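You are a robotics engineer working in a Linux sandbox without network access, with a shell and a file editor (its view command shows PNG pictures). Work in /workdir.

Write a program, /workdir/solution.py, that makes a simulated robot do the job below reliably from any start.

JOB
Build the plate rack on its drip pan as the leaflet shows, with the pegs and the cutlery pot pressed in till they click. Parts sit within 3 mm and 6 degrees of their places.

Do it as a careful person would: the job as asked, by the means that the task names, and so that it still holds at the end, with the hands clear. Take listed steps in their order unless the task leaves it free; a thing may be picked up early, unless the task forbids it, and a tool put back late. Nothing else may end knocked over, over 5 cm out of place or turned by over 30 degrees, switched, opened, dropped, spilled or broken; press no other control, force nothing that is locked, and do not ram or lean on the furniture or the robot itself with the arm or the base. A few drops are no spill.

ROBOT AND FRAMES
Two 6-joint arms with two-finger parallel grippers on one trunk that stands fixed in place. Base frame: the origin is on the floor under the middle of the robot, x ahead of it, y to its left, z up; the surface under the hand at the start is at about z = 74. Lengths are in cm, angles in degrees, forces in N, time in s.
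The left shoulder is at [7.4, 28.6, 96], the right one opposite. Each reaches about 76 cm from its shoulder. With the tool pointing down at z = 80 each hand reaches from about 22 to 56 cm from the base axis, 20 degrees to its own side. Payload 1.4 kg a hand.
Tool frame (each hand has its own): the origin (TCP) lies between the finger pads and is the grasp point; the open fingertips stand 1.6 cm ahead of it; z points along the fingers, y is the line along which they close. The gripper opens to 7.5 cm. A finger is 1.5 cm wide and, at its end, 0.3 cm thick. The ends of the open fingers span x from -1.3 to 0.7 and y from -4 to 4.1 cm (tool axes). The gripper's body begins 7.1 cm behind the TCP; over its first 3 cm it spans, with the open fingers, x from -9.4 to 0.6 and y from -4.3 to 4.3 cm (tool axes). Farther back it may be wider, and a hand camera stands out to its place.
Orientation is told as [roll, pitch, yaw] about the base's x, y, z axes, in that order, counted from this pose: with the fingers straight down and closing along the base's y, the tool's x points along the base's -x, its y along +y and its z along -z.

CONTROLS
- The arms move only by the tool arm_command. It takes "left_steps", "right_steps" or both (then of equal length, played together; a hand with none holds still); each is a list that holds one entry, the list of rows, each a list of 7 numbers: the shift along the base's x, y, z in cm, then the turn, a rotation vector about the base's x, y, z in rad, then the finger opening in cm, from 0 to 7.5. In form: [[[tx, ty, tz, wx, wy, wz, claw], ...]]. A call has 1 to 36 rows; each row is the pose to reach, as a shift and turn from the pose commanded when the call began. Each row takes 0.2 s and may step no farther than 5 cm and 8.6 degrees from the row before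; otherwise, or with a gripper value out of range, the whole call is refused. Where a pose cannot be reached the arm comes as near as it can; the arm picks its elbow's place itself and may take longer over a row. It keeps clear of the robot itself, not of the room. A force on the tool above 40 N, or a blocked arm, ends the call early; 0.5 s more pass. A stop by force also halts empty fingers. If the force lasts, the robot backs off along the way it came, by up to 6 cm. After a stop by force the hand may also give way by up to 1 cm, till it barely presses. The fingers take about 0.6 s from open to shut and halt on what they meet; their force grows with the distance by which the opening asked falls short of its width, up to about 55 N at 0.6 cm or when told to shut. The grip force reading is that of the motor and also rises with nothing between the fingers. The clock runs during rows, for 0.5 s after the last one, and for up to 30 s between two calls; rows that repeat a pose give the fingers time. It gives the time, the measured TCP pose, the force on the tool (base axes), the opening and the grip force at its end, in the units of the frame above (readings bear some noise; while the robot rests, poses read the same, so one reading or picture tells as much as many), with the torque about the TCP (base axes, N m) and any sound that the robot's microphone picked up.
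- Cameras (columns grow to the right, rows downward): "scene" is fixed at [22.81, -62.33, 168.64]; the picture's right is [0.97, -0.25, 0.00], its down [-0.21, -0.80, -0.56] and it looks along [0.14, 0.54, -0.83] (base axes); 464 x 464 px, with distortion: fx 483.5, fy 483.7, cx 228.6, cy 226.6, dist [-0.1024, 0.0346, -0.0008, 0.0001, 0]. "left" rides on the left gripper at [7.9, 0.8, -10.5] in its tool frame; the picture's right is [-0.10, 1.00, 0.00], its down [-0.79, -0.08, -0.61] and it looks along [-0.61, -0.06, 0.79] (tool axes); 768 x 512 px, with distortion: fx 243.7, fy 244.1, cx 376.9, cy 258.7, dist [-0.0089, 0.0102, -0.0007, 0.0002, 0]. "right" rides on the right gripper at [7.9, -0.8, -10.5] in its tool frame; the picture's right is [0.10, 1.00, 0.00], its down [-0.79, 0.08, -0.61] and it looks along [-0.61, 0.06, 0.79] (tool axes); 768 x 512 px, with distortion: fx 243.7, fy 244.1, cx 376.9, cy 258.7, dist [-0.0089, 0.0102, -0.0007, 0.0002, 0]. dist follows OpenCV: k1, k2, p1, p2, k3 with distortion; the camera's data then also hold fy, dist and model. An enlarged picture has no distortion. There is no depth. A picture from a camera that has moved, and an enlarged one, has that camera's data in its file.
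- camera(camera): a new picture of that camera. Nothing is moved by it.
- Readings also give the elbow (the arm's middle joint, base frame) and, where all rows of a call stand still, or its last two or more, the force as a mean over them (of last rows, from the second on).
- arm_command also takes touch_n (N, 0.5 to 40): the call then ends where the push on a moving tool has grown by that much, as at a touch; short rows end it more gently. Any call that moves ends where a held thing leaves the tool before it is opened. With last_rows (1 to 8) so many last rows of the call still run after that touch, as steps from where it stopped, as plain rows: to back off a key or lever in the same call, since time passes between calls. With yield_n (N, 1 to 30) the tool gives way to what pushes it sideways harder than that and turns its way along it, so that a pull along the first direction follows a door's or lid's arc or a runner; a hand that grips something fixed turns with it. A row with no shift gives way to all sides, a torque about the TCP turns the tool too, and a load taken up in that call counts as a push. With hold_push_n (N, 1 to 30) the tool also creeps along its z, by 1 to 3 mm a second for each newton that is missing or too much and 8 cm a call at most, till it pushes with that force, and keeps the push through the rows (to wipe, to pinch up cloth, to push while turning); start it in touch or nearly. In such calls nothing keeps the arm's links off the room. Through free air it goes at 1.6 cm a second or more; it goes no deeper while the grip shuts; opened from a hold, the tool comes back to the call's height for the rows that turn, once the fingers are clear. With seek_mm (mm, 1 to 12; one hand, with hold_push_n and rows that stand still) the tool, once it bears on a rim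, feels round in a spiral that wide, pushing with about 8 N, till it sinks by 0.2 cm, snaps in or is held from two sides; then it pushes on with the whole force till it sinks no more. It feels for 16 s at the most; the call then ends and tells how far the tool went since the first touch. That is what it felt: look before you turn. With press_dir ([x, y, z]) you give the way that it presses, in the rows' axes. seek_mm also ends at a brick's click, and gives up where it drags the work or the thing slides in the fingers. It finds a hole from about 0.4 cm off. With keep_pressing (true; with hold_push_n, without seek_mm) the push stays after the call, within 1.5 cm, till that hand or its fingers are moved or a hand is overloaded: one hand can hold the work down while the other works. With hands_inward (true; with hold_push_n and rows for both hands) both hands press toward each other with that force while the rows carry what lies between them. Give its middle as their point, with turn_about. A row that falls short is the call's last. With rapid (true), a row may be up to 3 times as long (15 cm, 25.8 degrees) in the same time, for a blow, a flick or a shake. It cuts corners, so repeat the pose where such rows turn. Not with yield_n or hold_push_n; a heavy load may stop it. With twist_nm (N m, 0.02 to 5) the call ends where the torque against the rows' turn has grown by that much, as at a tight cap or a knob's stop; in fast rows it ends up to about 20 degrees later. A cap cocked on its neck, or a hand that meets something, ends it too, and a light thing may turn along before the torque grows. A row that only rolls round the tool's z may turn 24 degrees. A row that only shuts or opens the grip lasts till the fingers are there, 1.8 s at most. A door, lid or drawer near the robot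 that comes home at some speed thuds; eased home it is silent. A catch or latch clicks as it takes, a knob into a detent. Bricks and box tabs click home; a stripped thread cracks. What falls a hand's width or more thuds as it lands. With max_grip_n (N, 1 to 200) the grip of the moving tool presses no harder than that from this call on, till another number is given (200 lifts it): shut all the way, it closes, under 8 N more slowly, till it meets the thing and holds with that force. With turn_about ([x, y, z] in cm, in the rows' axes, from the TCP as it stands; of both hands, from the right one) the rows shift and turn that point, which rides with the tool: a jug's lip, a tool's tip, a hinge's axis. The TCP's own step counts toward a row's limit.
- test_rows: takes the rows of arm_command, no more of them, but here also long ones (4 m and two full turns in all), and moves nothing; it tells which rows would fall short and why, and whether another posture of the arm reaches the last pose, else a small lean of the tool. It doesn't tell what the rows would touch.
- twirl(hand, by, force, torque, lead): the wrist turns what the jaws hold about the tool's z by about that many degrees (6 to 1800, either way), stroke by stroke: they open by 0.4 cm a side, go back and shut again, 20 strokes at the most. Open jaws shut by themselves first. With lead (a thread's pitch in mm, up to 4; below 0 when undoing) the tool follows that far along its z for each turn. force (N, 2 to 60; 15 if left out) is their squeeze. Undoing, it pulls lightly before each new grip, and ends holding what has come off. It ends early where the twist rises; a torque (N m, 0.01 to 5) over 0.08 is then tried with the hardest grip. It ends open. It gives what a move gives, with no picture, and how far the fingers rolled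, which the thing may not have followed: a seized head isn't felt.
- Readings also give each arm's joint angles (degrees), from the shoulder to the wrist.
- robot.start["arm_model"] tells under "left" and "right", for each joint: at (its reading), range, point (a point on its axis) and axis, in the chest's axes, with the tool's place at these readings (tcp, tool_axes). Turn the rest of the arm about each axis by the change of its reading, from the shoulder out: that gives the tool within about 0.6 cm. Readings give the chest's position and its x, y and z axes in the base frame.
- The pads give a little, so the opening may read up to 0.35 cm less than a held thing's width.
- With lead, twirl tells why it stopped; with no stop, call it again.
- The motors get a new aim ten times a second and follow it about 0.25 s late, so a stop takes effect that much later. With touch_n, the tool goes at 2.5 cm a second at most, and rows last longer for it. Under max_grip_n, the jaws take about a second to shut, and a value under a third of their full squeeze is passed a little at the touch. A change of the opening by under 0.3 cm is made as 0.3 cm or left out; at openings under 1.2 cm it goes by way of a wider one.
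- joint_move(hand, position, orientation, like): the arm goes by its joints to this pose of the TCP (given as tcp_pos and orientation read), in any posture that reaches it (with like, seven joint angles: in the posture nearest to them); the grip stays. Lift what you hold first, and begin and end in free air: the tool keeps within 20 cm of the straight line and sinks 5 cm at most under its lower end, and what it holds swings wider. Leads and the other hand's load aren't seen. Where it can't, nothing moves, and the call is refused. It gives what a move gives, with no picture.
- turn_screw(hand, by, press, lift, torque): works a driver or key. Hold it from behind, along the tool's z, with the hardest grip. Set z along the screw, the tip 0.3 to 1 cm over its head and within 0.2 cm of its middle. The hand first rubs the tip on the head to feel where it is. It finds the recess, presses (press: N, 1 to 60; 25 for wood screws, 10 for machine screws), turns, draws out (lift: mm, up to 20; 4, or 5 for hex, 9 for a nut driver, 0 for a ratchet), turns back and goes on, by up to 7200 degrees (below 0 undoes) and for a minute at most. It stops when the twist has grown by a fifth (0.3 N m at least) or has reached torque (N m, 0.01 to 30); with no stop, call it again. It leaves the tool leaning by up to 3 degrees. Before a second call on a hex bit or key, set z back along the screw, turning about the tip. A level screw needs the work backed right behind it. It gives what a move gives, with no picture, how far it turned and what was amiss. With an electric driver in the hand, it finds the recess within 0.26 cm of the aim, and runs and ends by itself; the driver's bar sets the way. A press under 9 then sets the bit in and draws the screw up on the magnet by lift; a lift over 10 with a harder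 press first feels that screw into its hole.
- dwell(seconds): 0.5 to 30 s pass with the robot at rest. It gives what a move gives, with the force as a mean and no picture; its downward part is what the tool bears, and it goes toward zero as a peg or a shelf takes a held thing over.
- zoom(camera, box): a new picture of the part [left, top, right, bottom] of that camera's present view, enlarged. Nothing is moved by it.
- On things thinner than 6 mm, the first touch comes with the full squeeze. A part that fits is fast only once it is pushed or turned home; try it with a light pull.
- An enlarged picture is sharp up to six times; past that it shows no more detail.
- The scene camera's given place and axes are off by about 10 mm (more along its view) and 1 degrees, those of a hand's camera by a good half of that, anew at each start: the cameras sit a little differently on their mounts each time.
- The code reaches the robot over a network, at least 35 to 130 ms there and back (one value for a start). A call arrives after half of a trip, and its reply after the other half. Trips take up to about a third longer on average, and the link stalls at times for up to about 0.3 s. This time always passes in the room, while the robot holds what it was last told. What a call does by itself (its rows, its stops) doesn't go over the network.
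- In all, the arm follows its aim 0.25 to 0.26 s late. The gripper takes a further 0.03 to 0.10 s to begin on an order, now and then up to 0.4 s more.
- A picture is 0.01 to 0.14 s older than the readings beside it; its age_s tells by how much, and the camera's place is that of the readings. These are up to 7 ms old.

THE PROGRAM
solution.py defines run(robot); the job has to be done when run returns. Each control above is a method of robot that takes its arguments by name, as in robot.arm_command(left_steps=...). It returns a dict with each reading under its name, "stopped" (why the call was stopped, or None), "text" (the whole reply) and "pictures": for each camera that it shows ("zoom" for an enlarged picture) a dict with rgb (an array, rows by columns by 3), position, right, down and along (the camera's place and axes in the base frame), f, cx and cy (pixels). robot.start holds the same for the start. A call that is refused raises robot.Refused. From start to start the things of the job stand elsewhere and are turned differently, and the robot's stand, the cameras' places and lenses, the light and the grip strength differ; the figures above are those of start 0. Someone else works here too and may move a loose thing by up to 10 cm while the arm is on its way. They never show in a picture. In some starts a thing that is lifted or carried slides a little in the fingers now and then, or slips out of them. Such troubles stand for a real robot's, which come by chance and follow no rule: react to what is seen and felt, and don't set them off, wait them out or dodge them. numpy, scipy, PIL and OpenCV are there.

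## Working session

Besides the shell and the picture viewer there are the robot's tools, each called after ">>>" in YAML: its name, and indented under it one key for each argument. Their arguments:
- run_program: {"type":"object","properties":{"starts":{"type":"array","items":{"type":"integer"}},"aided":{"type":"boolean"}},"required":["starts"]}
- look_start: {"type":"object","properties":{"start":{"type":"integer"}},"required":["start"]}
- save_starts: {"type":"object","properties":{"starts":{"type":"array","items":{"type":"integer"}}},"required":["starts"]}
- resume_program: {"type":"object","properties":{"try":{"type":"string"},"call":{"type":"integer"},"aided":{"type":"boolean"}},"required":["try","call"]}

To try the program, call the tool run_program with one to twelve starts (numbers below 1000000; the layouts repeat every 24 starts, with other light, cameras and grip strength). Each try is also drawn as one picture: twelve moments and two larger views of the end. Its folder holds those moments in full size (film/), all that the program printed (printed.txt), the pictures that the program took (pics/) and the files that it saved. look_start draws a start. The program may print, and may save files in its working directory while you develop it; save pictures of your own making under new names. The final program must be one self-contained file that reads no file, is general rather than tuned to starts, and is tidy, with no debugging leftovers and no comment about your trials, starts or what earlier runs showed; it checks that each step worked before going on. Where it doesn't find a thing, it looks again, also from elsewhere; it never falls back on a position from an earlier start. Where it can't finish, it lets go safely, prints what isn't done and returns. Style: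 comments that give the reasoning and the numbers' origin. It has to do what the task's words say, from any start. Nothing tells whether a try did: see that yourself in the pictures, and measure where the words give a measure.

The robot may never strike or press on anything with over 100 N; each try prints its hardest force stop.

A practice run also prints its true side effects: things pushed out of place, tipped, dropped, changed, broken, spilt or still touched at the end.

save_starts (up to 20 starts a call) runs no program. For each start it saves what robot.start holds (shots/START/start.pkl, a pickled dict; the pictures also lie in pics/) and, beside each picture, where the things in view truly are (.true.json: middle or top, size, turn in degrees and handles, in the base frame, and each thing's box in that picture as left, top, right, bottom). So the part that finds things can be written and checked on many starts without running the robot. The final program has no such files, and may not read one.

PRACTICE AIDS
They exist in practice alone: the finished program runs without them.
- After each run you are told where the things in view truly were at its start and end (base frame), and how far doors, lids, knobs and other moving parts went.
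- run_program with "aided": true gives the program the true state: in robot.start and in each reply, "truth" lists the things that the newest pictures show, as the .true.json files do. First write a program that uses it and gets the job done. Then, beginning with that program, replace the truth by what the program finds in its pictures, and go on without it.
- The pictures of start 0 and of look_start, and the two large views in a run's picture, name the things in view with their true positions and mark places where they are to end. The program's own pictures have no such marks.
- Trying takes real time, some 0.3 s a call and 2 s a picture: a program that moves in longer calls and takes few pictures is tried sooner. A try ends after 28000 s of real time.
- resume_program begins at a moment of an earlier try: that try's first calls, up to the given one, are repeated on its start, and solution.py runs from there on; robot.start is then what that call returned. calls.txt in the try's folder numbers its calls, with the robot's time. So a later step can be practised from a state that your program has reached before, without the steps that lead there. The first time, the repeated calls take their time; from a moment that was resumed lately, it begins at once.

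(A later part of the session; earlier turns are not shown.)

```bash
cd /workdir; wc -l src/*; cat src/k_rack.py
```

```text
   110 src/a_geom.py
    92 src/b_kin.py
   233 src/c_shapes.py
   180 src/d_view.py
   208 src/e_world.py
   205 src/f_arm.py
    93 src/g_plan.py
   167 src/h_grasp.py
   248 src/i_find.py
   275 src/j_job.py
   495 src/k_rack.py
  2306 total


# ---------------------------------------------------------------------------------------------
# Building the rack
# ---------------------------------------------------------------------------------------------

HOVER = 0.45                                  # cm over the mouth at which a part is lined up
CAUGHT = 0.6                                  # cm over its seat from which a pressed part may lift its rail
# Offsets (cm, along and across the view) for further tries at a hole; its chamfer catches 1.5 mm.
TRIES = [(0, 0), (0, 0), (0, 0.16), (0, -0.16), (0.16, 0), (-0.16, 0), (0, 0),
         (0.2, 0.2), (-0.2, -0.2), (0.2, -0.2), (-0.2, 0.2)]
ATTEMPTS = 7                                  # at one place, counting those that a moved or slipped part spoils
SEARCHES = 4                                  # of the whole table, for a thing that the job can't go on without
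FLUSH = 0.15                                  # cm over its seat; a peg stands 0.35 to 0.5 high till it clicks
TOLERANCE = 0.3                               # cm, from the task
SEATED = 0.33                                 # cm that a seated bar may seem too high; on a lug it is 0.55


class Place:
    """Where a part belongs, as a pose in the pan's frame, and the places that it rests on. It meets
    the mouth of its pocket or hole at `mouth` cm over its seat, with the given points of its own."""

    def __init__(self, name, kind, local, bases=()):
        self.name, self.kind, self.local, self.bases, self.thing = name, kind, local, bases, None
        self.pressed = len(bases) == 1
        self.mouth, self.points = [(LUG_HEIGHT, [(-8, 0, 0), (8, 0, 0)]), (TENON, [(0, 0, -TENON)]),
                                   (PIN_HEIGHT, [(-PIN_HOLE_X, 0, 0), (PIN_HOLE_X, 0, 0)])][len(bases)]


def leaflet_places(pan, stand):
    """The leaflet's steps 2 to 8 in order. In a row the far pegs go first, so none is reached over."""
    feet = [Place(f"{side} foot", "foot", pose((x, 0, PAN_FLOOR), yawed(90)))
            for side, x in (("left", -PIN_HOLE_X), ("right", PIN_HOLE_X))]
    rails = [Place(f"{row} rail", kind, pose((0, y, PAN_FLOOR + FOOT[2])), feet)
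             for row, kind, y in zip(("back", "middle", "front"), ("plain rail", "plain rail", "green rail"), PIN_X[::-1])]
    pressed = []
    for rail, kind, holes in zip(rails + rails[2:], ("long peg", "long peg", "short peg", "pot"),
                                 (PEG_HOLE_X, PEG_HOLE_X, PEG_HOLE_X[:3], PEG_HOLE_X[3:])):
        row = [Place(f"{kind} in hole {PEG_HOLE_X.index(x) + 1} of the {rail.name}", kind, rail.local @ pose((x, 0, RAIL[2])), [rail])
               for x in holes]
        pressed += sorted(row, key=lambda place: -norm((pan @ place.local)[:3, 3] - stand))
    return feet + rails + pressed


class Job(Bench):
    def __init__(self, robot):
        super().__init__(robot)
        self.slots, self.places, self.doubtful = list(STAND_SLOTS), [], []
        self.trouble = None                      # the last failure, until it has been cleared up
        self.witness, self.caught = None, False  # for the part being fitted: the arm that watches, and whether it is well in
        self.pot.collar = pose((*RING_AT, RING_TOP))

    # -- Where things are and where they go

    def lost(self):
        return [thing for thing in self.kit if thing not in self.world.things and thing not in self.pan.riders]

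    def stock(self, kind):
        """The parts of a kind that are to be had, as things or as slots of the stand, with their poses.
        They come in lots by urgency: one that lies loose on the pan is in the way, so it should be the next."""
        loose = [(thing, thing.pose) for thing in self.world.things if thing.kind == kind and thing not in self.pan.riders]
        on_pan = [(thing, frame) for thing, frame in loose if (abs((inv(self.pan.frame) @ frame)[:2, 3]) < PAN_HALF).all()]
        standing = [(slot, self.stand.frame @ pose((*slot[1], COLLAR_TOP))) for slot in self.slots if slot[0] == kind]
        return [lot for lot in (on_pan, loose, standing) if lot]

    def take_stock(self):
        """Find the kit while the arms' errors are still unknown. An edge that is mistaken at the outset can hold the filter
        off the truth, so each fixture in turn is tried as the first, and what agrees best with the views is kept."""
        views, blank, outcomes = self.survey(), self.world.state(), []
        for fixtures in itertools.permutations(self.kit[:2]):
            for thing in fixtures:
                self.seek(thing, views)
            review(self.world, views)
            for thing in self.kit[2:]:
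                self.seek(thing, views)
            outcomes.append((agreement(self.world, views), self.world.state()))
            self.world.revert(blank)
        self.world.revert(max(outcomes, key=lambda outcome: outcome[0])[1])

    def gather(self, kind=None):
        """Search the table for the things whose places are unknown. What stays hidden is sought
        again, from elsewhere, if it is a fixture or if no other part of this kind is left."""
        for _ in range(SEARCHES):
            needed = [self.pan, self.stand] + [thing for thing in self.lost() if thing.kind == kind and not self.stock(kind)]
            if any(thing.searches < (SEARCHES if thing in needed else 1) for thing in self.lost()):
                views = self.survey()
                for thing in self.lost():
                    self.seek(thing, views)
        for fixture in set(self.lost()) & {self.pan, self.stand}:
            raise Failed(f"the {fixture.kind} cannot be found")

    def seek(self, thing, views):
        before, thing.searches = thing.frame, thing.searches + 1
        if thing in self.lost() and not self.still_in_collar(thing, views):
            if find(self.world, thing, views, self.solids(self.world.things)) and thing is self.pan:
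                self.orient_pan(before)

    def still_in_collar(self, thing, views):
        if thing.collar is None or self.stand in self.lost():
            return False
        before = self.world.state()
        self.world.spawn(thing, self.stand, thing.collar, spread(0.04, 1))
        fits = [(self.world.see(thing, view, firm=True), thing.last_fit) for view in replay(views)]
        support = [fit.support * seen for seen, fit in fits if fit]
        if len(support) < 3 or np.median(support) < CONVINCING:
            self.world.revert(before)
        return thing in self.world.things

    def orient_pan(self, before):
        """The pan looks the same both ways round. The green rail goes on the side of the arm that
        fetches the short pegs, or stays where it is, and what was built rides along."""
        ways = [self.pan.frame, self.pan.frame @ pose(rotation=yawed(180))]
        holes = [(x, PIN_X[0], 0) for x in PEG_HOLE_X[:3]]
        self.pan.frame = min(ways, key=lambda way: -way[:3, 0] @ before[:3, 0] if self.pan.riders
                             else norm(apply(way, holes) - self.arms[1].linkage.base).max())
        for rider in self.pan.riders:
            self.world.spawn(rider, self.pan, inv(before) @ rider.frame, spread((0.12, 0.12, 0.02), 0.4))

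    def stays_on_board(self, frame, roll):
        """Whether a pot that lies at this pose can roll so many cm either way and keep its weight over the board."""
        local = inv(self.stand.frame) @ frame
        weights = apply(local, POT_HEIGHT / 3 * UP) + np.outer((-roll, roll), np.cross(local[:3, 2], UP))
        return (abs(weights[:, :2]) < BOARD[:2] / 2 - 0.5).all()

    def secure_pot(self):
        """A pot that lies on the board rolls by about 1 cm while the pegs are drawn. From the edge
        it would drop off and run on, perhaps off the table, so it is first laid farther in."""
        pot, how = self.pot, HANDLING["pot"]
        self.gather()
        if pot.holder:
            return self.set_down(pot)
        if pot in self.lost() or pot.frame[2, 3] < ON_SOMETHING + POT_RADIUS or self.stays_on_board(pot.frame, 2.5):
            return
        room, axis = self.room(without=pot), np.linspace(POT_RADIUS - TENON, POT_HEIGHT - 1, 5)[:, None] * UP
        spots = [pose((x, y, 0)) @ pot.frame for x, y in shifts(12, 1)]
        spots = [spot for spot in spots if self.stays_on_board(spot, 4)
                 and room.distance(apply(spot, axis) + UP).min() > POT_RADIUS + 0.7]
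        for spot, arm in itertools.product(spots[:30], self.arms[::-1]):
            costs, spins = stances(arm, room, "pot", pot.frame, how.grasps)
            costs += stances(arm, room, "pot", spot, how.grasps)[0] + how.carrying
            if costs.min() < 2 * HAND_OVER:
                self.pick(arm, pot, (spins @ how.grasps)[costs.argmin()])
                pot.origin = spot
                self.set_down(pot)
                return self.confirm(arm, WIDE, pot)

    def goal(self, place, height=0.0):
        """The pose for a part at this height over its seat, going by the parts that it rests on."""
        asked = [base.thing.frame @ inv(base.local) @ place.local for base in place.bases] or [self.pan.frame @ place.local]
        frame = asked[0]
        if len(asked) == 2:
            left, right = (apply(frame, point) for frame, point in zip(asked, place.points))
            frame = pose((left + right) / 2, yawed(yaw_of(right - left)))
        return raised(aligned(frame, 2, UP), height)

    def offsets(self, place, thing):
        return apply(thing.pose, place.points) - apply(self.goal(place), place.points)

    def height(self, place, thing):
        return self.offsets(place, thing)[:, 2].max()

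    # -- Getting a part into a hand that can fit it

    def finishing(self, place, without=None):
        """For each arm, the cost of fitting a part with each grasp."""
        how, room = HANDLING[place.kind], self.room(without=without)
        return {arm: stances(arm, room, place.kind, self.goal(place), how.grasps, pressed=place.pressed)[0] + how.fitting
                for arm in self.arms}

    def best_of(self, place, lot, aside):
        """The arm, the part and the grasp that serve this place best, or None."""
        how, options = HANDLING[place.kind], []
        finish = self.finishing(place, lot[0][0] if len(lot) == 1 else None)
        for arm, (source, frame) in itertools.product(self.arms, lot):
            costs, spins = stances(arm, self.room(), place.kind, frame, how.grasps, 0.5 if aside else 1, aside=aside)
            options += [(costs[k] + how.carrying[k], finish[arm][k], arm, source, spins[k] @ how.grasps[k])
                        for k in np.flatnonzero(np.isfinite(costs))]
        # Plans with a hand-over take long to work out, so only the easiest grasps are followed up.
        options.sort(key=lambda option: option[0])
        best = min(options, key=lambda option: sum(option[:2]), default=(np.inf, np.inf))
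        for batch, again, beyond in ((options[:8], False, 2 * HAND_OVER), (options[8:30], False, np.inf), (options[:8], True, np.inf)):
            for cost, _, arm, source, grasp in batch:
                if sum(best[:2]) >= beyond:
                    rest = self.onward(arm, place.kind, grasp, finish, again)[0]
                    best = min(best, (cost, rest, arm, source, grasp), key=lambda option: sum(option[:2]))
        return best[2:] if np.isfinite(best[1]) else None

    def choose(self, place):
        for lot, aside in itertools.product(self.stock(place.kind), (0, 0.65, -0.65)):
            best = self.best_of(place, lot, aside)
            if best:
                arm, source, grasp = best
                return arm, source if isinstance(source, Thing) else self.single_out(source), grasp @ pose((0, aside, 0))
        loose = [thing for thing in self.world.things if thing.kind == place.kind and thing not in self.pan.riders]
        raise Missing(loose, f"no hand can bring a {place.kind} to its place")

    def single_out(self, slot):
        """A peg that is about to be taken becomes a thing of its own."""
        self.slots.remove(slot)
        self.stand.shape = stand_shape(self.slots)
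        peg = Thing(slot[0])
        peg.collar = pose((*slot[1], COLLAR_TOP))
        self.kit.append(peg)
        return self.world.spawn(peg, self.stand, peg.collar, spread(0.04, 1))

    def fetch(self, place):
        """A part for this place, held so that it can be fitted, and its frame turned to suit."""
        thing = next((thing for thing in self.world.things if thing.holder), None)
        if thing and thing.kind != place.kind:
            self.set_down(thing)
        if not thing or not thing.holder:
            arm, thing, grasp = self.choose(place)
            self.pick(arm, thing, grasp)
        how = HANDLING[place.kind]
        for _ in range(3):
            grasp = inv(thing.frame)
            (cost,), (spin,) = stances(thing.holder, self.room(), place.kind, self.goal(place), grasp[None], 0.5, place.pressed)
            cost, passed = cost if how.fits(grasp) else np.inf, np.inf
            if cost > 2 * HAND_OVER:
                passed, meeting, theirs = self.onward(thing.holder, place.kind, grasp, self.finishing(place), np.isinf(cost))
            if cost < passed:
                thing.frame = thing.frame @ inv(spin)
                return thing
            if np.isinf(passed):
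                break
            self.pass_over(thing, meeting, theirs)
        self.set_down(thing)
        raise Failed(f"the {place.kind} could not be brought to its place as it was held")

    # -- Fitting it

    def post_witness(self, place, thing):
        """The holder's camera can't tell how far off a pressed part is or how it leans toward it, so the other
        hand's camera watches from the side: from as low and as square to the first as gives a clear view."""
        arm, other, seat = thing.holder, self.other(thing.holder), self.goal(place)
        target, tools = seat[:3, 3] + 3 * UP, []
        for aside, lean, distance in itertools.product(range(-42, 43, 7), (12, 22, 32, 42, 50), (24, 29, 35)):
            tool = tool_pose((0, 0, 0), yaw_of(target - other.linkage.base) + aside, lean)
            tools.append(pose(target - apply(tool @ other.mount, distance * unit(np.array(AFAR_RAY)))) @ tool)
        tools, work = np.array(tools), seat @ inv(thing.frame)
        aim = arm.linkage.chain(pushing_aims(arm, work, FORCES[-2], seat[:3, 3]))[0]
        room = self.room(*[arm_solid(arm, tool, arm.width) for tool in (arm.tool, work, aim, backed(work, BACK))])
        cost = strain(other, tools) / 4 + 2 * tightness(room.clearance(other, tools, hand_balls(FULL_OPEN)) - 2)
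        points = apply(seat, [(x, y, z) for x, y in ((0.7, 0), (-0.7, 0), (0, 0.7), (0, -0.7)) for z in (0.1, 0.6, 1.5, 3, 5)])
        solids = self.world.solids((thing, arm, other)) + [(arm.shape, inv(work))]
        for k in np.flatnonzero(np.isfinite(cost)):
            eye = (tools[k] @ other.mount)[:3, 3]
            shown = 1 - np.any([solid.hides(apply(back, points), apply(back, eye)) for solid, back in solids], 0).mean()
            square = abs(np.cross(unit(target - eye), unit((target - arm.eye[:3, 3]) * [1, 1, 0]))[2])
            cost[k] += norm(target - eye) / 60 - 3 * shown ** 2 * square
        other.opening = FULL_OPEN
        return other if any(self.reaches(other, tools[k]) for k in np.argsort(cost)[:5] if np.isfinite(cost[k])) else None

    def look_at(self, place, thing):
        """Look at the part together with what it goes on. Once it is well in its hole, neither can have strayed."""
        if self.caught:
            self.look(thing.holder, framing(thing))
        else:
            self.confirm(thing.holder, framing(thing), thing, self.pan, *[base.thing for base in place.bases if place.pressed])
        if self.witness:
            self.look(self.witness, AFAR, [] if self.caught else [thing])
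        self.caught = self.caught or place.pressed and self.height(place, thing) < CAUGHT

    def line_up(self, place, thing, aside):
        """Bring the part over the mouth, by sight. Each step lands 0.6 mm off by chance, so the demand eases."""
        for within in (0.07, 0.1, 0.1, 0.12, 0.15, 0.2):
            self.look_at(place, thing)
            over = pose(aside) @ self.goal(place, place.mouth + HOVER)
            if norm((apply(thing.pose, place.points) - apply(over, place.points)) * [1, 1, 0.25]).max() < within:
                return
            thing.holder.steer(over @ inv(thing.frame))

    def lower(self, place, thing, aside):
        """Tells whether the part went in: a loose one to its seat, a pressed one past the mouth."""
        self.descend(thing, pose(aside) @ self.goal(place, place.mouth - 0.5), place.mouth + 0.5)
        self.look_at(place, thing)
        if place.pressed:
            return thing.holder.clicks > 0 or self.height(place, thing) < place.mouth - 0.1
        return abs(self.offsets(place, thing)[:, 2]).max() < SEATED

    def press(self, place, thing, aside):
        """Push harder and harder, keeping the part upright over its hole, and tell whether it clicked.
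        On the rim a hard push would twist it out of the fingers, so that waits till the tenon is in."""
        arm = thing.holder

        def push(force, height):
            arm.push(pose(aside) @ self.goal(place, height) @ inv(thing.frame), force, thing.pose[:3, 3])

        try:
            for force in FORCES:
                if arm.clicks or not self.caught and self.height(place, thing) > place.mouth - min(0.35, force / 70):
                    break
                push(force, self.height(place, thing))
                arm.unsettle(0.7, 2)
                if not arm.clicks:
                    self.world.loosen([thing], between_pads(thing, spread((0.05, 0.02, 0.05), (0.2, 1.5, 0.2))))
                    self.look_at(place, thing)
        except Failed as trouble:
            print(f"{place.name}: {trouble}")
        push(0, 0 if arm.clicks else self.height(place, thing))
        return arm.clicks > 0

    def back_off(self, place, thing):
        """The part stood on the rim. That tells how far from the camera it is, which pictures tell poorly."""
        arm, offsets = thing.holder, self.offsets(place, thing)
        point, short = apply(thing.pose, place.points)[offsets[:, 2].argmax()], place.mouth - offsets[:, 2].max()
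        self.world.loosen([thing], between_pads(thing, SLIDE / 16))
        if abs(short) < 0.6 and not self.witness:
            self.world.assume(thing, place.bases[0].thing if place.pressed else self.pan, point, [short], 0.08 ** 2, axes=[2])
        self.jostle()
        arm.steer(raised(arm.tool, place.mouth + HOVER - self.offsets(place, thing)[:, 2].min()))

    def jostle(self):
        """A touch may have moved the pan, the rack in its pockets, and each part within its play."""
        self.world.loosen([self.pan, *self.pan.riders], spread((0.04, 0.04, 0), (0, 0, 0.15)))
        if self.pan.riders:
            self.world.loosen(self.pan.riders, spread((0.06, 0.06, 0), (0, 0, 0.15)))
        for rider in self.pan.riders:
            self.world.loosen([rider], spread((0.025, 0.025, 0.01), 0.08))

    def fit(self, place, thing):
        arm, held = thing.holder, inv(thing.frame)
        inward = unit((arm.linkage.base - self.goal(place)[:3, 3]) * [1, 1, 0])
        above = [pose(back * inward) @ self.goal(place, up) @ held for up, back in ((7, 0), (7, 3), (6, 6), (4.5, 2))]
        start = self.first_free(arm, above, 1.5)
        arm.tried.append(self.goal(place) @ held)
        self.travel(arm, self.goal(place, LIFT) @ held if start is None else start)
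        self.confirm(arm, WIDE, thing, self.pan)
        if len(self.pan.riders) > 2:
            self.rule_out_lookalikes(self.pan)
        self.witness = self.post_witness(place, thing) if place.pressed else None
        if self.witness:
            self.look(self.witness, AFAR, [thing])
        self.travel(arm, self.goal(place, place.mouth + HOVER + 0.1) @ inv(thing.frame), 1.5)
        arm.clicks, self.caught = 0, False
        for along, across in TRIES:
            aside = yawed(yaw_of(thing.pose[:3, 3] - arm.eye[:3, 3])) @ [along, across, 0]
            if self.caught:  # it stays in its hole and is rocked a little; a peg's click may also have gone unheard
                done = self.press(place, thing, aside) or "peg" in place.kind and self.height(place, thing) < FLUSH
            else:
                self.line_up(place, thing, aside)
                done = self.lower(place, thing, aside) and (not place.pressed or self.press(place, thing, np.zeros(3)))
            if done:
                break
            if not self.caught:
                self.back_off(place, thing)
            if thing.kind in BARS and angle_between((held @ thing.frame)[:3, 0], (1, 0, 0)) > 8:
                raise Failed(f"the {thing.kind} has turned in the fingers")
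        else:
            if not self.caught:
                raise Failed(f"the {place.name} does not go in")
            self.doubtful.append(place)
        try:
            self.let_go(thing)
        finally:
            self.jostle()
            if place.pressed:
                self.fasten(place, thing)
        if not place.pressed:
            self.accept(place, thing, arm)

    def lies_within(self, place, thing, limit):
        miss = self.offsets(place, thing)
        return abs(miss[:, 2]).max() < limit and norm(miss).max() < limit + 0.15

    def overlook(self, arm, *watched):
        """Look at the rack from above, on this arm's side. Returns what showed."""
        toward = (self.pan.frame[:3, 3] - arm.linkage.base) * [1, 1, 0]
        self.park(self.other(arm))
        tool = self.first_free(arm, [tool_pose(self.pan.frame[:3, 3] - back * unit(toward) + up * UP, yaw_of(toward), lean)
                                     for up in (17, 24) for back, lean in ((5, 12), (10, 25), (0, 0), (15, 35))], 2.5)
        return self.look(arm, WIDE, watched) if tool is not None and self.reaches(arm, tool) else []

    def accept(self, place, thing, arm):
        """A loose part that is seen to lie in its place rides with the pan from now on."""
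        self.confirm(arm, WIDE, thing)
        self.rule_out_lookalikes(thing)
        for looker in (self.other(arm), arm):
            if not self.lies_within(place, thing, 0.22):  # one picture tells heights poorly
                self.world.loosen([thing], spread(0.15, 0.3))
                self.overlook(looker, thing)
        if not self.lies_within(place, thing, SEATED):
            raise Failed(f"the {place.name} is not seated")
        play = in_axes(thing.frame) @ spread((0.12, 0.1, 0.04), (0.3, 0.15, 0.6)) @ in_axes(thing.frame).T
        self.world.assume(thing, self.pan, thing.frame[:3, 3], gap(self.goal(place), thing.frame), play)
        self.pan.riders.append(thing)
        place.thing = thing

    def fasten(self, place, thing):
        """A part that has clicked in is one piece with its rail. It may lean a few degrees, so only its foot is looked for."""
        rail = place.bases[0]
        self.world.forget(thing)
        self.kit.remove(thing)
        rail.thing.shape = rail.thing.shape.bearing(thing.shape, *(inv(rail.local) @ place.local)[:3, 3], RAIL[2] + 2)
        place.thing = thing

    # -- The whole

    def recover(self, trouble, put_back):
        """Get the hands clear, and give up on the places of the parts that have gone missing or left a hand.
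        The pan and the rack have more likely shown badly than moved, so a survey has to tell."""
        lost, rack = {thing for thing in getattr(trouble, "things", ()) if not thing.holder}, [self.pan, *self.pan.riders]
        for arm in self.arms:
            load = self.held(arm)
            if load and HANDLING[load.kind].fills(arm.width):
                self.world.loosen([load], between_pads(load, 4 * SLIDE))
            elif load:
                lost.add(load)
        for thing in lost.difference(rack).intersection(self.world.things):
            self.lose(thing)
        for arm in sorted(self.arms, key=lambda arm: self.held(arm) is not None):
            arm.load = np.zeros(6)
            if not self.held(arm) and arm.opening < 1:
                arm.grip(min(FULL_OPEN, arm.width + 2))
            room, balls = self.surroundings(arm)
            if room.clearance(arm, arm.tool[None], balls)[0] < 2 or arm.tool[2, 3] < TABLE_Z + 18:
                arm.line(raised(arm.tool, LIFT) if self.held(arm) else backed(arm.tool, BACK))
        for load in filter(None, map(self.held, self.arms)):
            if put_back or load.kind in BARS:
                self.set_down(load)
        if lost.intersection(rack, self.world.things):
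            self.world.loosen(rack, NUDGE)
            self.survey()

    def insist(self, name, action, times):
        """Try an action up to so many times, clearing up after each failure. Tells whether it worked.
        A part that keeps failing is put back, to be looked at and taken anew. A bar is put back
        at once: its ends hardly show while it is held, so it may have slid by a hole unnoticed."""
        for count in range(times):
            try:
                if self.trouble:
                    self.recover(self.trouble, put_back=count % 3 == 0)
                    self.trouble = None
                action()
                return True
            except (Failed, self.arms[0].robot.Refused) as error:
                self.trouble = error
                print(f"{name}: {error}")
        return False

    def plan(self):
        self.take_stock()
        self.gather()
        self.places = leaflet_places(self.pan.frame, self.arms[1].linkage.base)

    def fill(self, place):
        if not place.thing:
            self.gather(place.kind)
            self.fit(place, self.fetch(place))
        for arm in self.arms:
            arm.tried = []

    def build(self):
        """The whole job up to the last part; tells whether all of them are in."""
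        if not self.insist("looking round", self.plan, 3):
            return False
        self.insist("securing the pot", self.secure_pot, 3)
        return all(self.insist(place.name, lambda: self.fill(place), ATTEMPTS) for place in self.places)

    def clear_off(self):
        """Set down what is still held and take the hands away."""
        for load in filter(None, map(self.held, self.arms)):
            self.set_down(load)
        for arm in self.arms:
            self.park(arm)

    def inspect(self):
        """From both sides: does each part show in its place, with the hands off?"""
        shown = set()
        for arm in self.arms:
            self.jostle()
            seen = self.overlook(arm, self.pan)
            shown.update(place for place in self.places if seen and self.sits(place, seen))
            self.park(arm)
        self.doubtful = [place for place in self.places if place not in shown or place in self.doubtful]

    def sits(self, place, seen):
        if not place.pressed:
            return place.thing in seen and norm(self.offsets(place, place.thing)).max() < TOLERANCE
        part = Thing(place.kind, self.goal(place))
        fit = self.view.fit(self.world.outline(self.view, part), part.frame, spread(0.05, 2))
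        return fit is not None and fit.support > ENOUGH


def run(robot):
    job = Job(robot)
    built = job.build()
    if not job.insist("clearing off", job.clear_off, 3):
        print("Not done: the hands could not be taken clear.")
    if not built:
        print("Not done:", ", ".join(place.name for place in job.places if not place.thing) or "the whole rack")
    elif not job.insist("the last look", job.inspect, 2) or job.doubtful:
        print("All parts were fitted, but not seen in place at the end:", ", ".join(place.name for place in job.doubtful) or "the rack")
    else:
        print("The rack is built.")
```

```bash
cd /workdir; cat src/f_arm.py src/h_grasp.py
```

```text
# ---------------------------------------------------------------------------------------------
# One arm: its errors, its moves and its camera
# ---------------------------------------------------------------------------------------------

# The true pose differs from the read one by: joint offsets; a wobble of the joints that changes
# as they move; sag under weight; a step of the arm's base; and a step of the camera's mount.
# The priors are the task's figures, shared out as fits to pictures of the kit share them out.
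OFFSETS, WOBBLE, SAG, BASE, MOUNT = slice(0, 6), slice(6, 12), slice(12, 19), slice(19, 25), slice(25, 31)
WOBBLE_SPREAD = np.radians([0.12, 0.1, 0.1, 0.15, 0.15, 0.15])
PLAY = math.radians(0.14)  # the first joint's wobble is its backlash, this much to either side
ARM_PRIOR = block_diag(np.diag(np.radians([0.8, 0.8, 0.8, 1.8, 2.2, 2.8]) ** 2), np.diag(WOBBLE_SPREAD ** 2),
                       np.diag(np.radians([0.1, 0.15, 0.4, 0.8, 0.2, 0.2, 0.2]) ** 2),
                       spread(0.5, (0.8, 1.0, 0)), spread(0.6, 0.6))
FULL_OPEN = 7.5
# The joints are springs: N m per rad that they trail their aim, from the readings under a push.
STIFFNESS = np.degrees([2.0, 6.2, 7.0, 0.23, 0.18, 0.1])
# Parts of the camera's picture to enlarge: all that the gripper leaves free, and the work at the fingertips.
WIDE, CLOSE = [84, 0, 684, 400], [168, 0, 600, 288]
AFAR, AFAR_RAY = [276, 132, 492, 276], (0, -0.22, 1)  # the other hand's work, and that part's middle in the camera's axes


class Failed(Exception):
    """A step did not work out; the job looks again and tries anew."""


class Unreachable(Failed):
    """A move was not made, or not all of it, but nothing was touched."""


class Missing(Failed):
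    """The places of these things are in doubt, and they have to be sought anew."""

    def __init__(self, things, why=None):
        super().__init__(why or "the " + " and the ".join(thing.kind for thing in things) + " did not show where expected")
        self.things = things


class Arm:
    def __init__(self, robot, side, world):
        self.robot, self.side, self.world = robot, side, world
        self.linkage = Linkage(robot.start["arm_model"][side], np.array(robot.start["chest position"]))
        self.errors, self.slot, self.q = np.zeros(len(ARM_PRIOR)), None, np.zeros(6)
        self.load = np.zeros(6)  # N m on the joints from what the hand pushes on
        world.enter(self, ARM_PRIOR)
        self.take(robot.start)
        self.given_mount = inv(self.read) @ camera_pose(robot.start["pictures"][side])
        self.aim = self.read     # what the present command would read in free air, on average
        self.opening, self.clicks = FULL_OPEN, 0
        self.tried = []          # tool poses that were tried for the part in hand and have not served

    # -- From readings to true poses and back

    def sag_slopes(self, q):
        """Joint turns per sag number: four joints flex with their load, three lie on one side of their play."""
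        torque = (self.linkage.weight_torques(q) + self.load)[..., None] * np.eye(6)
        return np.concatenate([torque[..., 1:5], np.tanh(torque[..., 3:] / 0.1)], -1)

    def joint_errors(self, q):
        return self.errors[OFFSETS] + self.errors[WOBBLE] + self.sag_slopes(q) @ self.errors[SAG]

    def amend(self, step):
        self.errors = self.errors + step
        self.stance = nudged(pose(self.linkage.base), self.errors[BASE]) @ pose(-self.linkage.base)
        self.true_q = self.q + self.joint_errors(self.q)
        self.tool = self.stance @ self.linkage.chain(self.true_q)[0]

    @property
    def mount(self):
        return nudged(self.given_mount, self.errors[MOUNT])

    @property
    def eye(self):
        return self.tool @ self.mount

    @property
    def pose(self):
        return self.tool

    @property
    def shape(self):
        return Balls(hand_balls(self.width))

    def tool_slopes(self):
        jacobian, out = self.linkage.jacobian(self.true_q), np.zeros((6, len(self.errors)))
        out[:, OFFSETS] = out[:, WOBBLE] = jacobian
        out[:, SAG], out[:, BASE] = jacobian @ self.sag_slopes(self.q), carried(self.tool[:3, 3] - self.linkage.base)
        return out

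    def mount_slopes(self):
        out = np.zeros((6, len(self.errors)))
        out[:, MOUNT] = in_axes(self.tool)
        return out

    def joints_for(self, tools):
        """The joint readings at which the tool truly has these poses."""
        q = self.linkage.joints(inv(self.stance) @ tools)
        return q - self.joint_errors(q - self.errors[OFFSETS])

    def tools_at(self, q):
        return self.stance @ self.linkage.chain(q + self.joint_errors(q))[0]

    def rewobble(self, keep, fresh, mean):
        slot, step = self.slot[WOBBLE], np.zeros(len(self.errors))
        self.world.remap(slot, self.world.wide(slot, keep * np.eye(6)), np.diag(fresh ** 2))
        step[WOBBLE] = mean - self.errors[WOBBLE]
        self.amend(step)

    def unsettle(self, keep, size=1.0):
        """Part of the wobble is drawn anew, `size` times as wide as in free air."""
        self.rewobble(keep, math.sqrt(1 - keep ** 2) * size * WOBBLE_SPREAD, keep * self.errors[WOBBLE])

    def take(self, reply):
        orientation = Rotation.from_euler("xyz", reply[self.side + "_orientation"], degrees=True).as_matrix()
        self.read = pose(reply[self.side + "_tcp_pos"], orientation @ FINGERS_DOWN)
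        self.width = reply[self.side + "_grip_width"]
        self.force = np.array(reply.get(self.side + "_mean force") or reply[self.side + "_ft_force"], float)
        turned, self.q = self.linkage.joints(self.read) - self.q, self.linkage.joints(self.read)
        # The wobble is mostly new after the joints have turned by 20 degrees.
        keep = np.full(6, 0.93 * math.exp(-norm(turned) / 0.35))
        fresh, mean = np.sqrt(1 - keep ** 2) * WOBBLE_SPREAD, keep * self.errors[WOBBLE]
        # No weight loads the first joint, so in a slow turn its link stays put till the motor has crossed the play.
        left = self.errors[WOBBLE][0] - turned[0]
        keep[0], fresh[0], mean[0] = (0, WOBBLE_SPREAD[0], 0) if abs(turned[0]) > 12 * PLAY else (
            0.95 if abs(left) < PLAY else 0.3, 0.3 * PLAY, np.clip(left, -PLAY, PLAY))
        self.rewobble(keep, fresh, mean)

    # -- Moves

    def send(self, steps, opening=None, free=True):
        """Play steps from the commanded pose. Each move lands about 0.6 mm off by chance and keeps about
        half of the last one's miss, so a reading in free air counts for 0.6 in what the aim is taken to be."""
        self.opening = float(np.clip(self.opening if opening is None else opening, 0, FULL_OPEN))
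        rows = [[*map(float, step), self.opening] for step in steps]
        reply = self.robot.arm_command(**{self.side + "_steps": [rows]})
        self.take(reply)
        miss, balked = gap(self.read, nudged(self.aim, steps[-1])), "out of reach" in reply["text"]
        self.aim = nudged(nudged(self.aim, steps[-1]), miss * (1 if reply["stopped"] or balked else 0.6 * free))
        self.clicks += any("heard" in line and ("snap" in line or "click" in line) for line in reply["text"].splitlines())
        if reply["stopped"]:
            self.load = np.zeros(6)  # the robot has backed off
            raise Failed(f"the {self.side} arm stopped: {reply['stopped']}")
        if balked and norm(miss[:3]) > 0.5:
            raise Unreachable(f"the {self.side} arm fell short")

    def follow(self, legs, pace=3.5):
        """Go along legs of joint readings at up to `pace` cm a row. The arm lags a quarter of a
        second and would cut corners, so each leg starts and ends slowly."""
        poses = []
        for leg in [np.r_[[self.linkage.joints(self.aim)], legs[0][1:]], *legs[1:]]:
            tools = self.linkage.chain(leg)[0]
            steps = np.array([gap(b, a) for a, b in zip(tools, tools[1:])])
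            run = np.r_[0, np.cumsum(np.maximum(norm(steps[:, :3]) / pace, norm(steps[:, 3:]) / 0.125))]
            speeds = np.minimum(1, np.arange(1, math.ceil(run[-1]) + 3) * 0.4)
            at = np.cumsum(np.minimum(speeds, speeds[::-1]))
            poses.extend(self.linkage.chain(np.array([np.interp(at * run[-1] / at[-1], run, q) for q in leg.T]).T)[0])
        start = self.aim
        for first in range(0, len(poses), 36):
            self.send([gap(tool, start) for tool in poses[first:first + 36]], free=first + 36 >= len(poses))
            start = poses[first:first + 36][-1]

    def line(self, tool, pace=2.0):
        """Move the tool straight toward a true pose, as far as the joints allow. Tells whether they allow all of it."""
        step = gap(tool, self.tool)
        leg = self.joints_for(np.array([nudged(self.tool, step * part) for part in np.linspace(0, 1, 12)]))
        slack = self.linkage.slack(leg)
        count = np.cumprod(slack >= min(0.5, slack[0])).sum()
        if count > 1:
            self.follow([leg[:count]], pace)
        return count == len(leg)

    def steer(self, tool, free=True):
        """A short, slow step to a true pose, and a rest. The first joint's motor takes up its play where the
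        link has to turn, and else waits in the middle of it. The aim allows for the springs' giving way to the load."""
        q = self.joints_for(tool)
        q[0] += self.errors[WOBBLE][0] + np.clip(3 * (q[0] - self.q[0]), -PLAY, PLAY)
        step = gap(self.linkage.chain(q - self.load / STIFFNESS)[0], self.aim)
        count = min(35, 2 + int(max(norm(step[:3]) / 0.5, norm(step[3:]) / 0.05)))
        self.send([step * part for part in [*np.linspace(0, 1, count + 1)[1:], 1]], free=free)

    def settle(self, tool, within):
        """Bring the tool's point to within so many cm of its place, or as near as two steps get."""
        for _ in range(2):
            if norm(gap(tool, self.tool)[:3]) > within:
                self.steer(tool)

    def push(self, tool, force, through):
        """Hold the tool at its true pose against an upward force on the line through a point."""
        before, self.load = self.load, self.linkage.push_torques(self.q, force, through)
        try:
            self.steer(tool, free=False)
        except Unreachable:  # the aim did not get there, so the springs are at least as taut as before
            self.load, self.aim = before, self.linkage.chain(self.q - before / STIFFNESS)[0]
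            raise

    def grip(self, opening):
        self.send([np.zeros(6)], opening, free=False)

    # -- The camera

    def picture(self, box):
        view = View(next(iter(self.robot.zoom(camera=self.side, box=box)["pictures"].values())), self.eye)
        view.arm, view.q = self, self.q
        return view


# ---------------------------------------------------------------------------------------------
# Ways to hold the parts, and to pass them from hand to hand
# ---------------------------------------------------------------------------------------------

LIFT, BACK = 3.0, 7.0  # cm that a part rises to come free, and that the empty hand comes from along its fingers
HAND_OVER = 3.0        # what passing a part costs, in the units of the other costs
FORCES = (7, 13, 18, 22, 26, 30, 34)  # N to press with, one after the other; the task gives 6 to 30 for a push fit


class Handling:
    """How a kind of part is held: the least and the most that the fingers span on it, how much
    wider they open, the turns about its z that leave it looking the same, and the grasps. Each
    grasp is the tool's pose in the part's frame, with a cost for carrying and one for fitting."""

    def __init__(self, widths, spare, spins, grasps):
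        self.widths, self.opening = widths, min(FULL_OPEN, max(widths) + spare)
        self.spins = np.array([pose(rotation=yawed(spin)) for spin in spins])
        self.grasps, self.carrying, self.fitting = (np.array(column) for column in zip(*grasps))

    def fills(self, width):
        """Whether the fingers may be holding such a part; the pads give by up to 0.35 cm."""
        return min(self.widths) - 0.5 < width < max(self.widths) + 0.3

    def fits(self, grasp):
        """Whether the fingers come from far enough above the part to fit it."""
        return grasp[2, 2] < -0.3


def from_above(x, heading, lean, tips):
    """A tool pose over the point x of a part's length, with the fingertips' lowest corner at the height `tips`."""
    tilt = math.radians(lean)
    return tool_pose([x, 0, tips + 1.6 * math.cos(tilt) + 0.6 * abs(math.sin(tilt))], heading, lean)


def bar_grasps(reach):
    """Across the bar, with the fingertips 5 mm above its underside."""
    return [(from_above(x, heading, lean, 0.5), 0.02 * abs(lean - 10) + 0.012 * x * x, 0.01 * abs(lean - 10) + 0.05 * abs(x))
            for heading in (0, 180) for x in np.linspace(-reach, reach, 9) for lean in (-25, -12, 0, 10, 20, 30, 40, 48)]


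def fallen_grasps(size, xs):
    """For a bar that lies on its side, clear of any pins. The other hand has to take it over."""
    return [(inv(on_side(size, side)) @ from_above(x, heading, lean, 0.6), 1 + 0.02 * abs(lean - 10), np.inf)
            for side in (-1, 1) for heading in (0, 180) for x in xs for lean in (-12, 10, 35)]


def pin_grasps():
    """A foot that lies across the way of the arm, too far off for a steep hand or too near the chest, by a pin."""
    return [(tool_pose([x, 0, FOOT[2] + 0.7], heading, lean) @ pose((-0.3, 0, -1.2)),
             2.0 + 0.02 * abs(lean) + 0.2 * abs(x), 1.0 + 0.1 * abs(x))
            for x in PIN_X for heading in (60, 90, 120) for lean in (-35, -22, -10, 5, 25, 35, 45)]


def upright_grasps(heights, leans):
    """From above. At a lean of 11 degrees the softest joint, the wrist's pitch, stands right over the push."""
    return [(tool_pose([0, 0, z], 0, lean), 0.15 * k, 0.02 * abs(lean - 15) + 0.0006 * (lean - 15) ** 2)
            for k, z in enumerate(heights) for lean in leans]


def side_grasps(heights, radius):
    """For a round part that lies, with the fingertips 2.5 mm above what it lies on or higher.
    They don't serve to press it home, so the other hand has to take it over."""
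    tools = [(from_above(0, 0, lean, max(-1.6, 0.25 - radius)), 0.3 + 0.02 * abs(lean - 10)) for lean in (-15, 0, 15, 30, 42)]
    return [(pose(z * UP, turn([0, side * math.pi / 2, 0])) @ tool, cost, np.inf)
            for z in heights for side in (-1, 1) for tool, cost in tools]


BARS, ROUND = ("foot", "plain rail", "green rail"), range(0, 360, 10)
LEANS = (-12, 0, 15, 25, 33, 40, 46, 52, 57, 62)
HANDLING = {
    "foot": Handling([2 * PIN_RADIUS, FOOT[1]], 1.8, (0, 180), bar_grasps(8) + pin_grasps() + fallen_grasps(FOOT, (-3.4, 3.4))),
    "plain rail": Handling(RAIL[1:], 1.8, (0, 180), bar_grasps(12) + fallen_grasps(RAIL, (-5, 0, 5))),
    "green rail": Handling(RAIL[1:], 1.8, (0,), bar_grasps(12) + fallen_grasps(RAIL, (-5, 0, 5))),
    "long peg": Handling([2 * PEG_RADIUS], 1.9, ROUND, upright_grasps((7.5, 9.2), LEANS) + side_grasps((1.2, 2.6, 4.8, 7, 8.4, 9.8), PEG_RADIUS)),
    "short peg": Handling([2 * PEG_RADIUS, 2 * CAP_RADIUS], 1.7, ROUND,
                          upright_grasps([PEG_HEIGHT["short peg"] - CAP_HEIGHT / 2], LEANS) + side_grasps((1.2, 3, 5.8), PEG_RADIUS)),
    "pot": Handling([2 * POT_RADIUS], 1.7, ROUND, upright_grasps((6.6, 7.6), LEANS[:7]) + side_grasps((2.2, 4, 6.5), POT_RADIUS)),
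}


def backed(tools, distance):
    return tools @ pose(-distance * UP)


def strain(arm, tools, margin=1.0):
    """A cost for nearness to the joints' limits and for a bent wrist; inf where out of reach."""
    q = arm.joints_for(tools)
    slack = arm.linkage.slack(q)
    return np.where(slack > 4 * margin, 6 / np.maximum(slack, 3) + 0.3 * norm(q[..., 4:]), np.inf)


def tightness(clearance):
    return np.where(clearance > 0.2, 0.3 / np.maximum(clearance, 0.2), np.inf)


def blindness(arm, tools, points):
    """A cost for the share of a part's points that the chest hides from the hand's camera; inf
    if it hides the table at the fingertips as they come in or when they are there."""
    eyes = (np.array([tools, backed(tools, BACK)]) @ arm.mount)[..., :3, 3]
    hidden = np.mean([CHEST.hides(np.tile(point - [1, 0, 1], (len(tools), 1)), eyes[0]) for point in points], 0)
    return np.where(np.any([CHEST.hides(tools[:, :3, 3] - [1.5, 0, 2.5], eye) for eye in eyes], 0), np.inf, 6 * hidden)


def pushing_aims(arm, tools, force, through):
    """The joint readings to command for a push. With a leaning hand they aim several cm beyond its pose."""
    q = arm.joints_for(tools)
    return q - arm.linkage.push_torques(q, force, through) / STIFFNESS


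def feebleness(arm, tools, through):
    """A cost for each of the hardest pushes that the robot would decline, its aim being in the chest or out of range."""
    aims = np.array([pushing_aims(arm, tools, force, through) for force in FORCES[-3:]])
    free = np.array([nearness(CHEST, arm.linkage.chain(q)[0], hand_balls(FULL_OPEN)[-8:]) for q in aims])
    return [8, 2, 0.5] @ ((free < 0.5) | (arm.linkage.slack(aims) < 0))


def stances(arm, room, kind, frame, grasps, margin=1.0, pressed=False, aside=0):
    """For each grasp of a part that rests at this pose: the cost of its best spin, and that spin.
    Plans keep the full margins, so that a grasp that turns out a little off still serves. With
    `aside` the open fingers come down that far off the part's middle, to miss something beside it."""
    how, centred = HANDLING[kind], frame @ HANDLING[kind].spins @ grasps[:, None]
    tools, hand = centred @ pose((0, aside, 0)), hand_balls(how.opening)
    passed = np.array([tools, raised(tools, LIFT / 2), raised(tools, LIFT), backed(tools, BACK / 2), backed(tools, BACK)])
    # The fingers must point down and close about level.
    cost, within = np.full(tools.shape[:2], np.inf), (tools[..., 2, 2] < -0.3) & (abs(tools[..., 2, 1]) < 0.5)
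    cost[within] = strain(arm, passed[:, within], margin).max(0) + 3 * abs(tools[within][:, 2, 1])
    within = np.isfinite(cost)
    if within.any():
        free = room.clearance(arm, passed[:, within].reshape(-1, 4, 4), hand).reshape(len(passed), -1).min(0)
        shut = nearness(room, centred[within], hand_balls(max(how.widths) + 0.5))  # nothing else may get between the fingers
        cost[within] += tightness(np.where(shut > 0.05, free, np.minimum(free, shut)) + 0.6 * (1 - margin))
        cost[within] += blindness(arm, tools[within], apply(frame, SHAPES[kind].balls()[::3, :3]))
        if pressed:
            cost[within] += feebleness(arm, tools[within], frame[:3, 3])
        for tried in arm.tried:  # what failed once is shunned, within about 2 cm and 12 degrees
            off = (tools[within] - tried)[:, :3] / [0.3, 0.3, 0.3, 2]
            cost[within] += 1.5 * np.exp(-(off ** 2).sum((1, 2)))
    return cost.min(1), how.spins[cost.argmin(1)]


def meeting_poses(arm):
    """Tool poses high over the middle of the table, in which an arm can offer a part."""
    side = math.copysign(1, arm.linkage.base[1])
    tools = np.array([tool_pose([x, 4 * side, z], -side * heading, lean) @ pose(rotation=yawed(roll))
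                      for x, z in ((31, 100), (38, 102)) for heading in (20, 55, 90) for lean in (15, 40, 65, 90)
                      for roll in (-90, -45, 0, 45, 90)])
    cost = np.maximum(strain(arm, tools), strain(arm, backed(tools, BACK)))
    return tools[cost < 1.2], cost[cost < 1.2]


def takeovers(giver, taker, kind, grasp):
    """The giver holds a part by this grasp. For each meeting pose, and each grasp and spin of the
    taker: the cost of taking it over there. Also returns the meeting poses."""
    how = HANDLING[kind]
    theirs, (meetings, cost) = how.spins @ how.grasps[:, None], meeting_poses(giver)
    hand, free = hand_balls(how.opening), np.full(theirs.shape[:2], FAR)
    hand = np.r_[hand, hand_balls(min(how.widths))[hand[:, 2] > -4]]
    for mine, other in ((0, 0), (0, 2), (2, 0), (0, BACK), (BACK, 0)):
        tools = inv(backed(grasp, mine)) @ backed(theirs[free > 0.5], other)
        free[free > 0.5] = np.minimum(free[free > 0.5], nearness(Balls(hand), tools, hand))
    out = cost[:, None, None] + 2 * tightness(free - 0.29) + HAND_OVER + how.carrying[:, None]
    for costs, meeting in zip(out, meetings):
        tools = meeting @ inv(grasp) @ theirs[np.isfinite(costs)]
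        costs[np.isfinite(costs)] += np.maximum(strain(taker, tools), strain(taker, backed(tools, BACK)))
    return out, meetings
```

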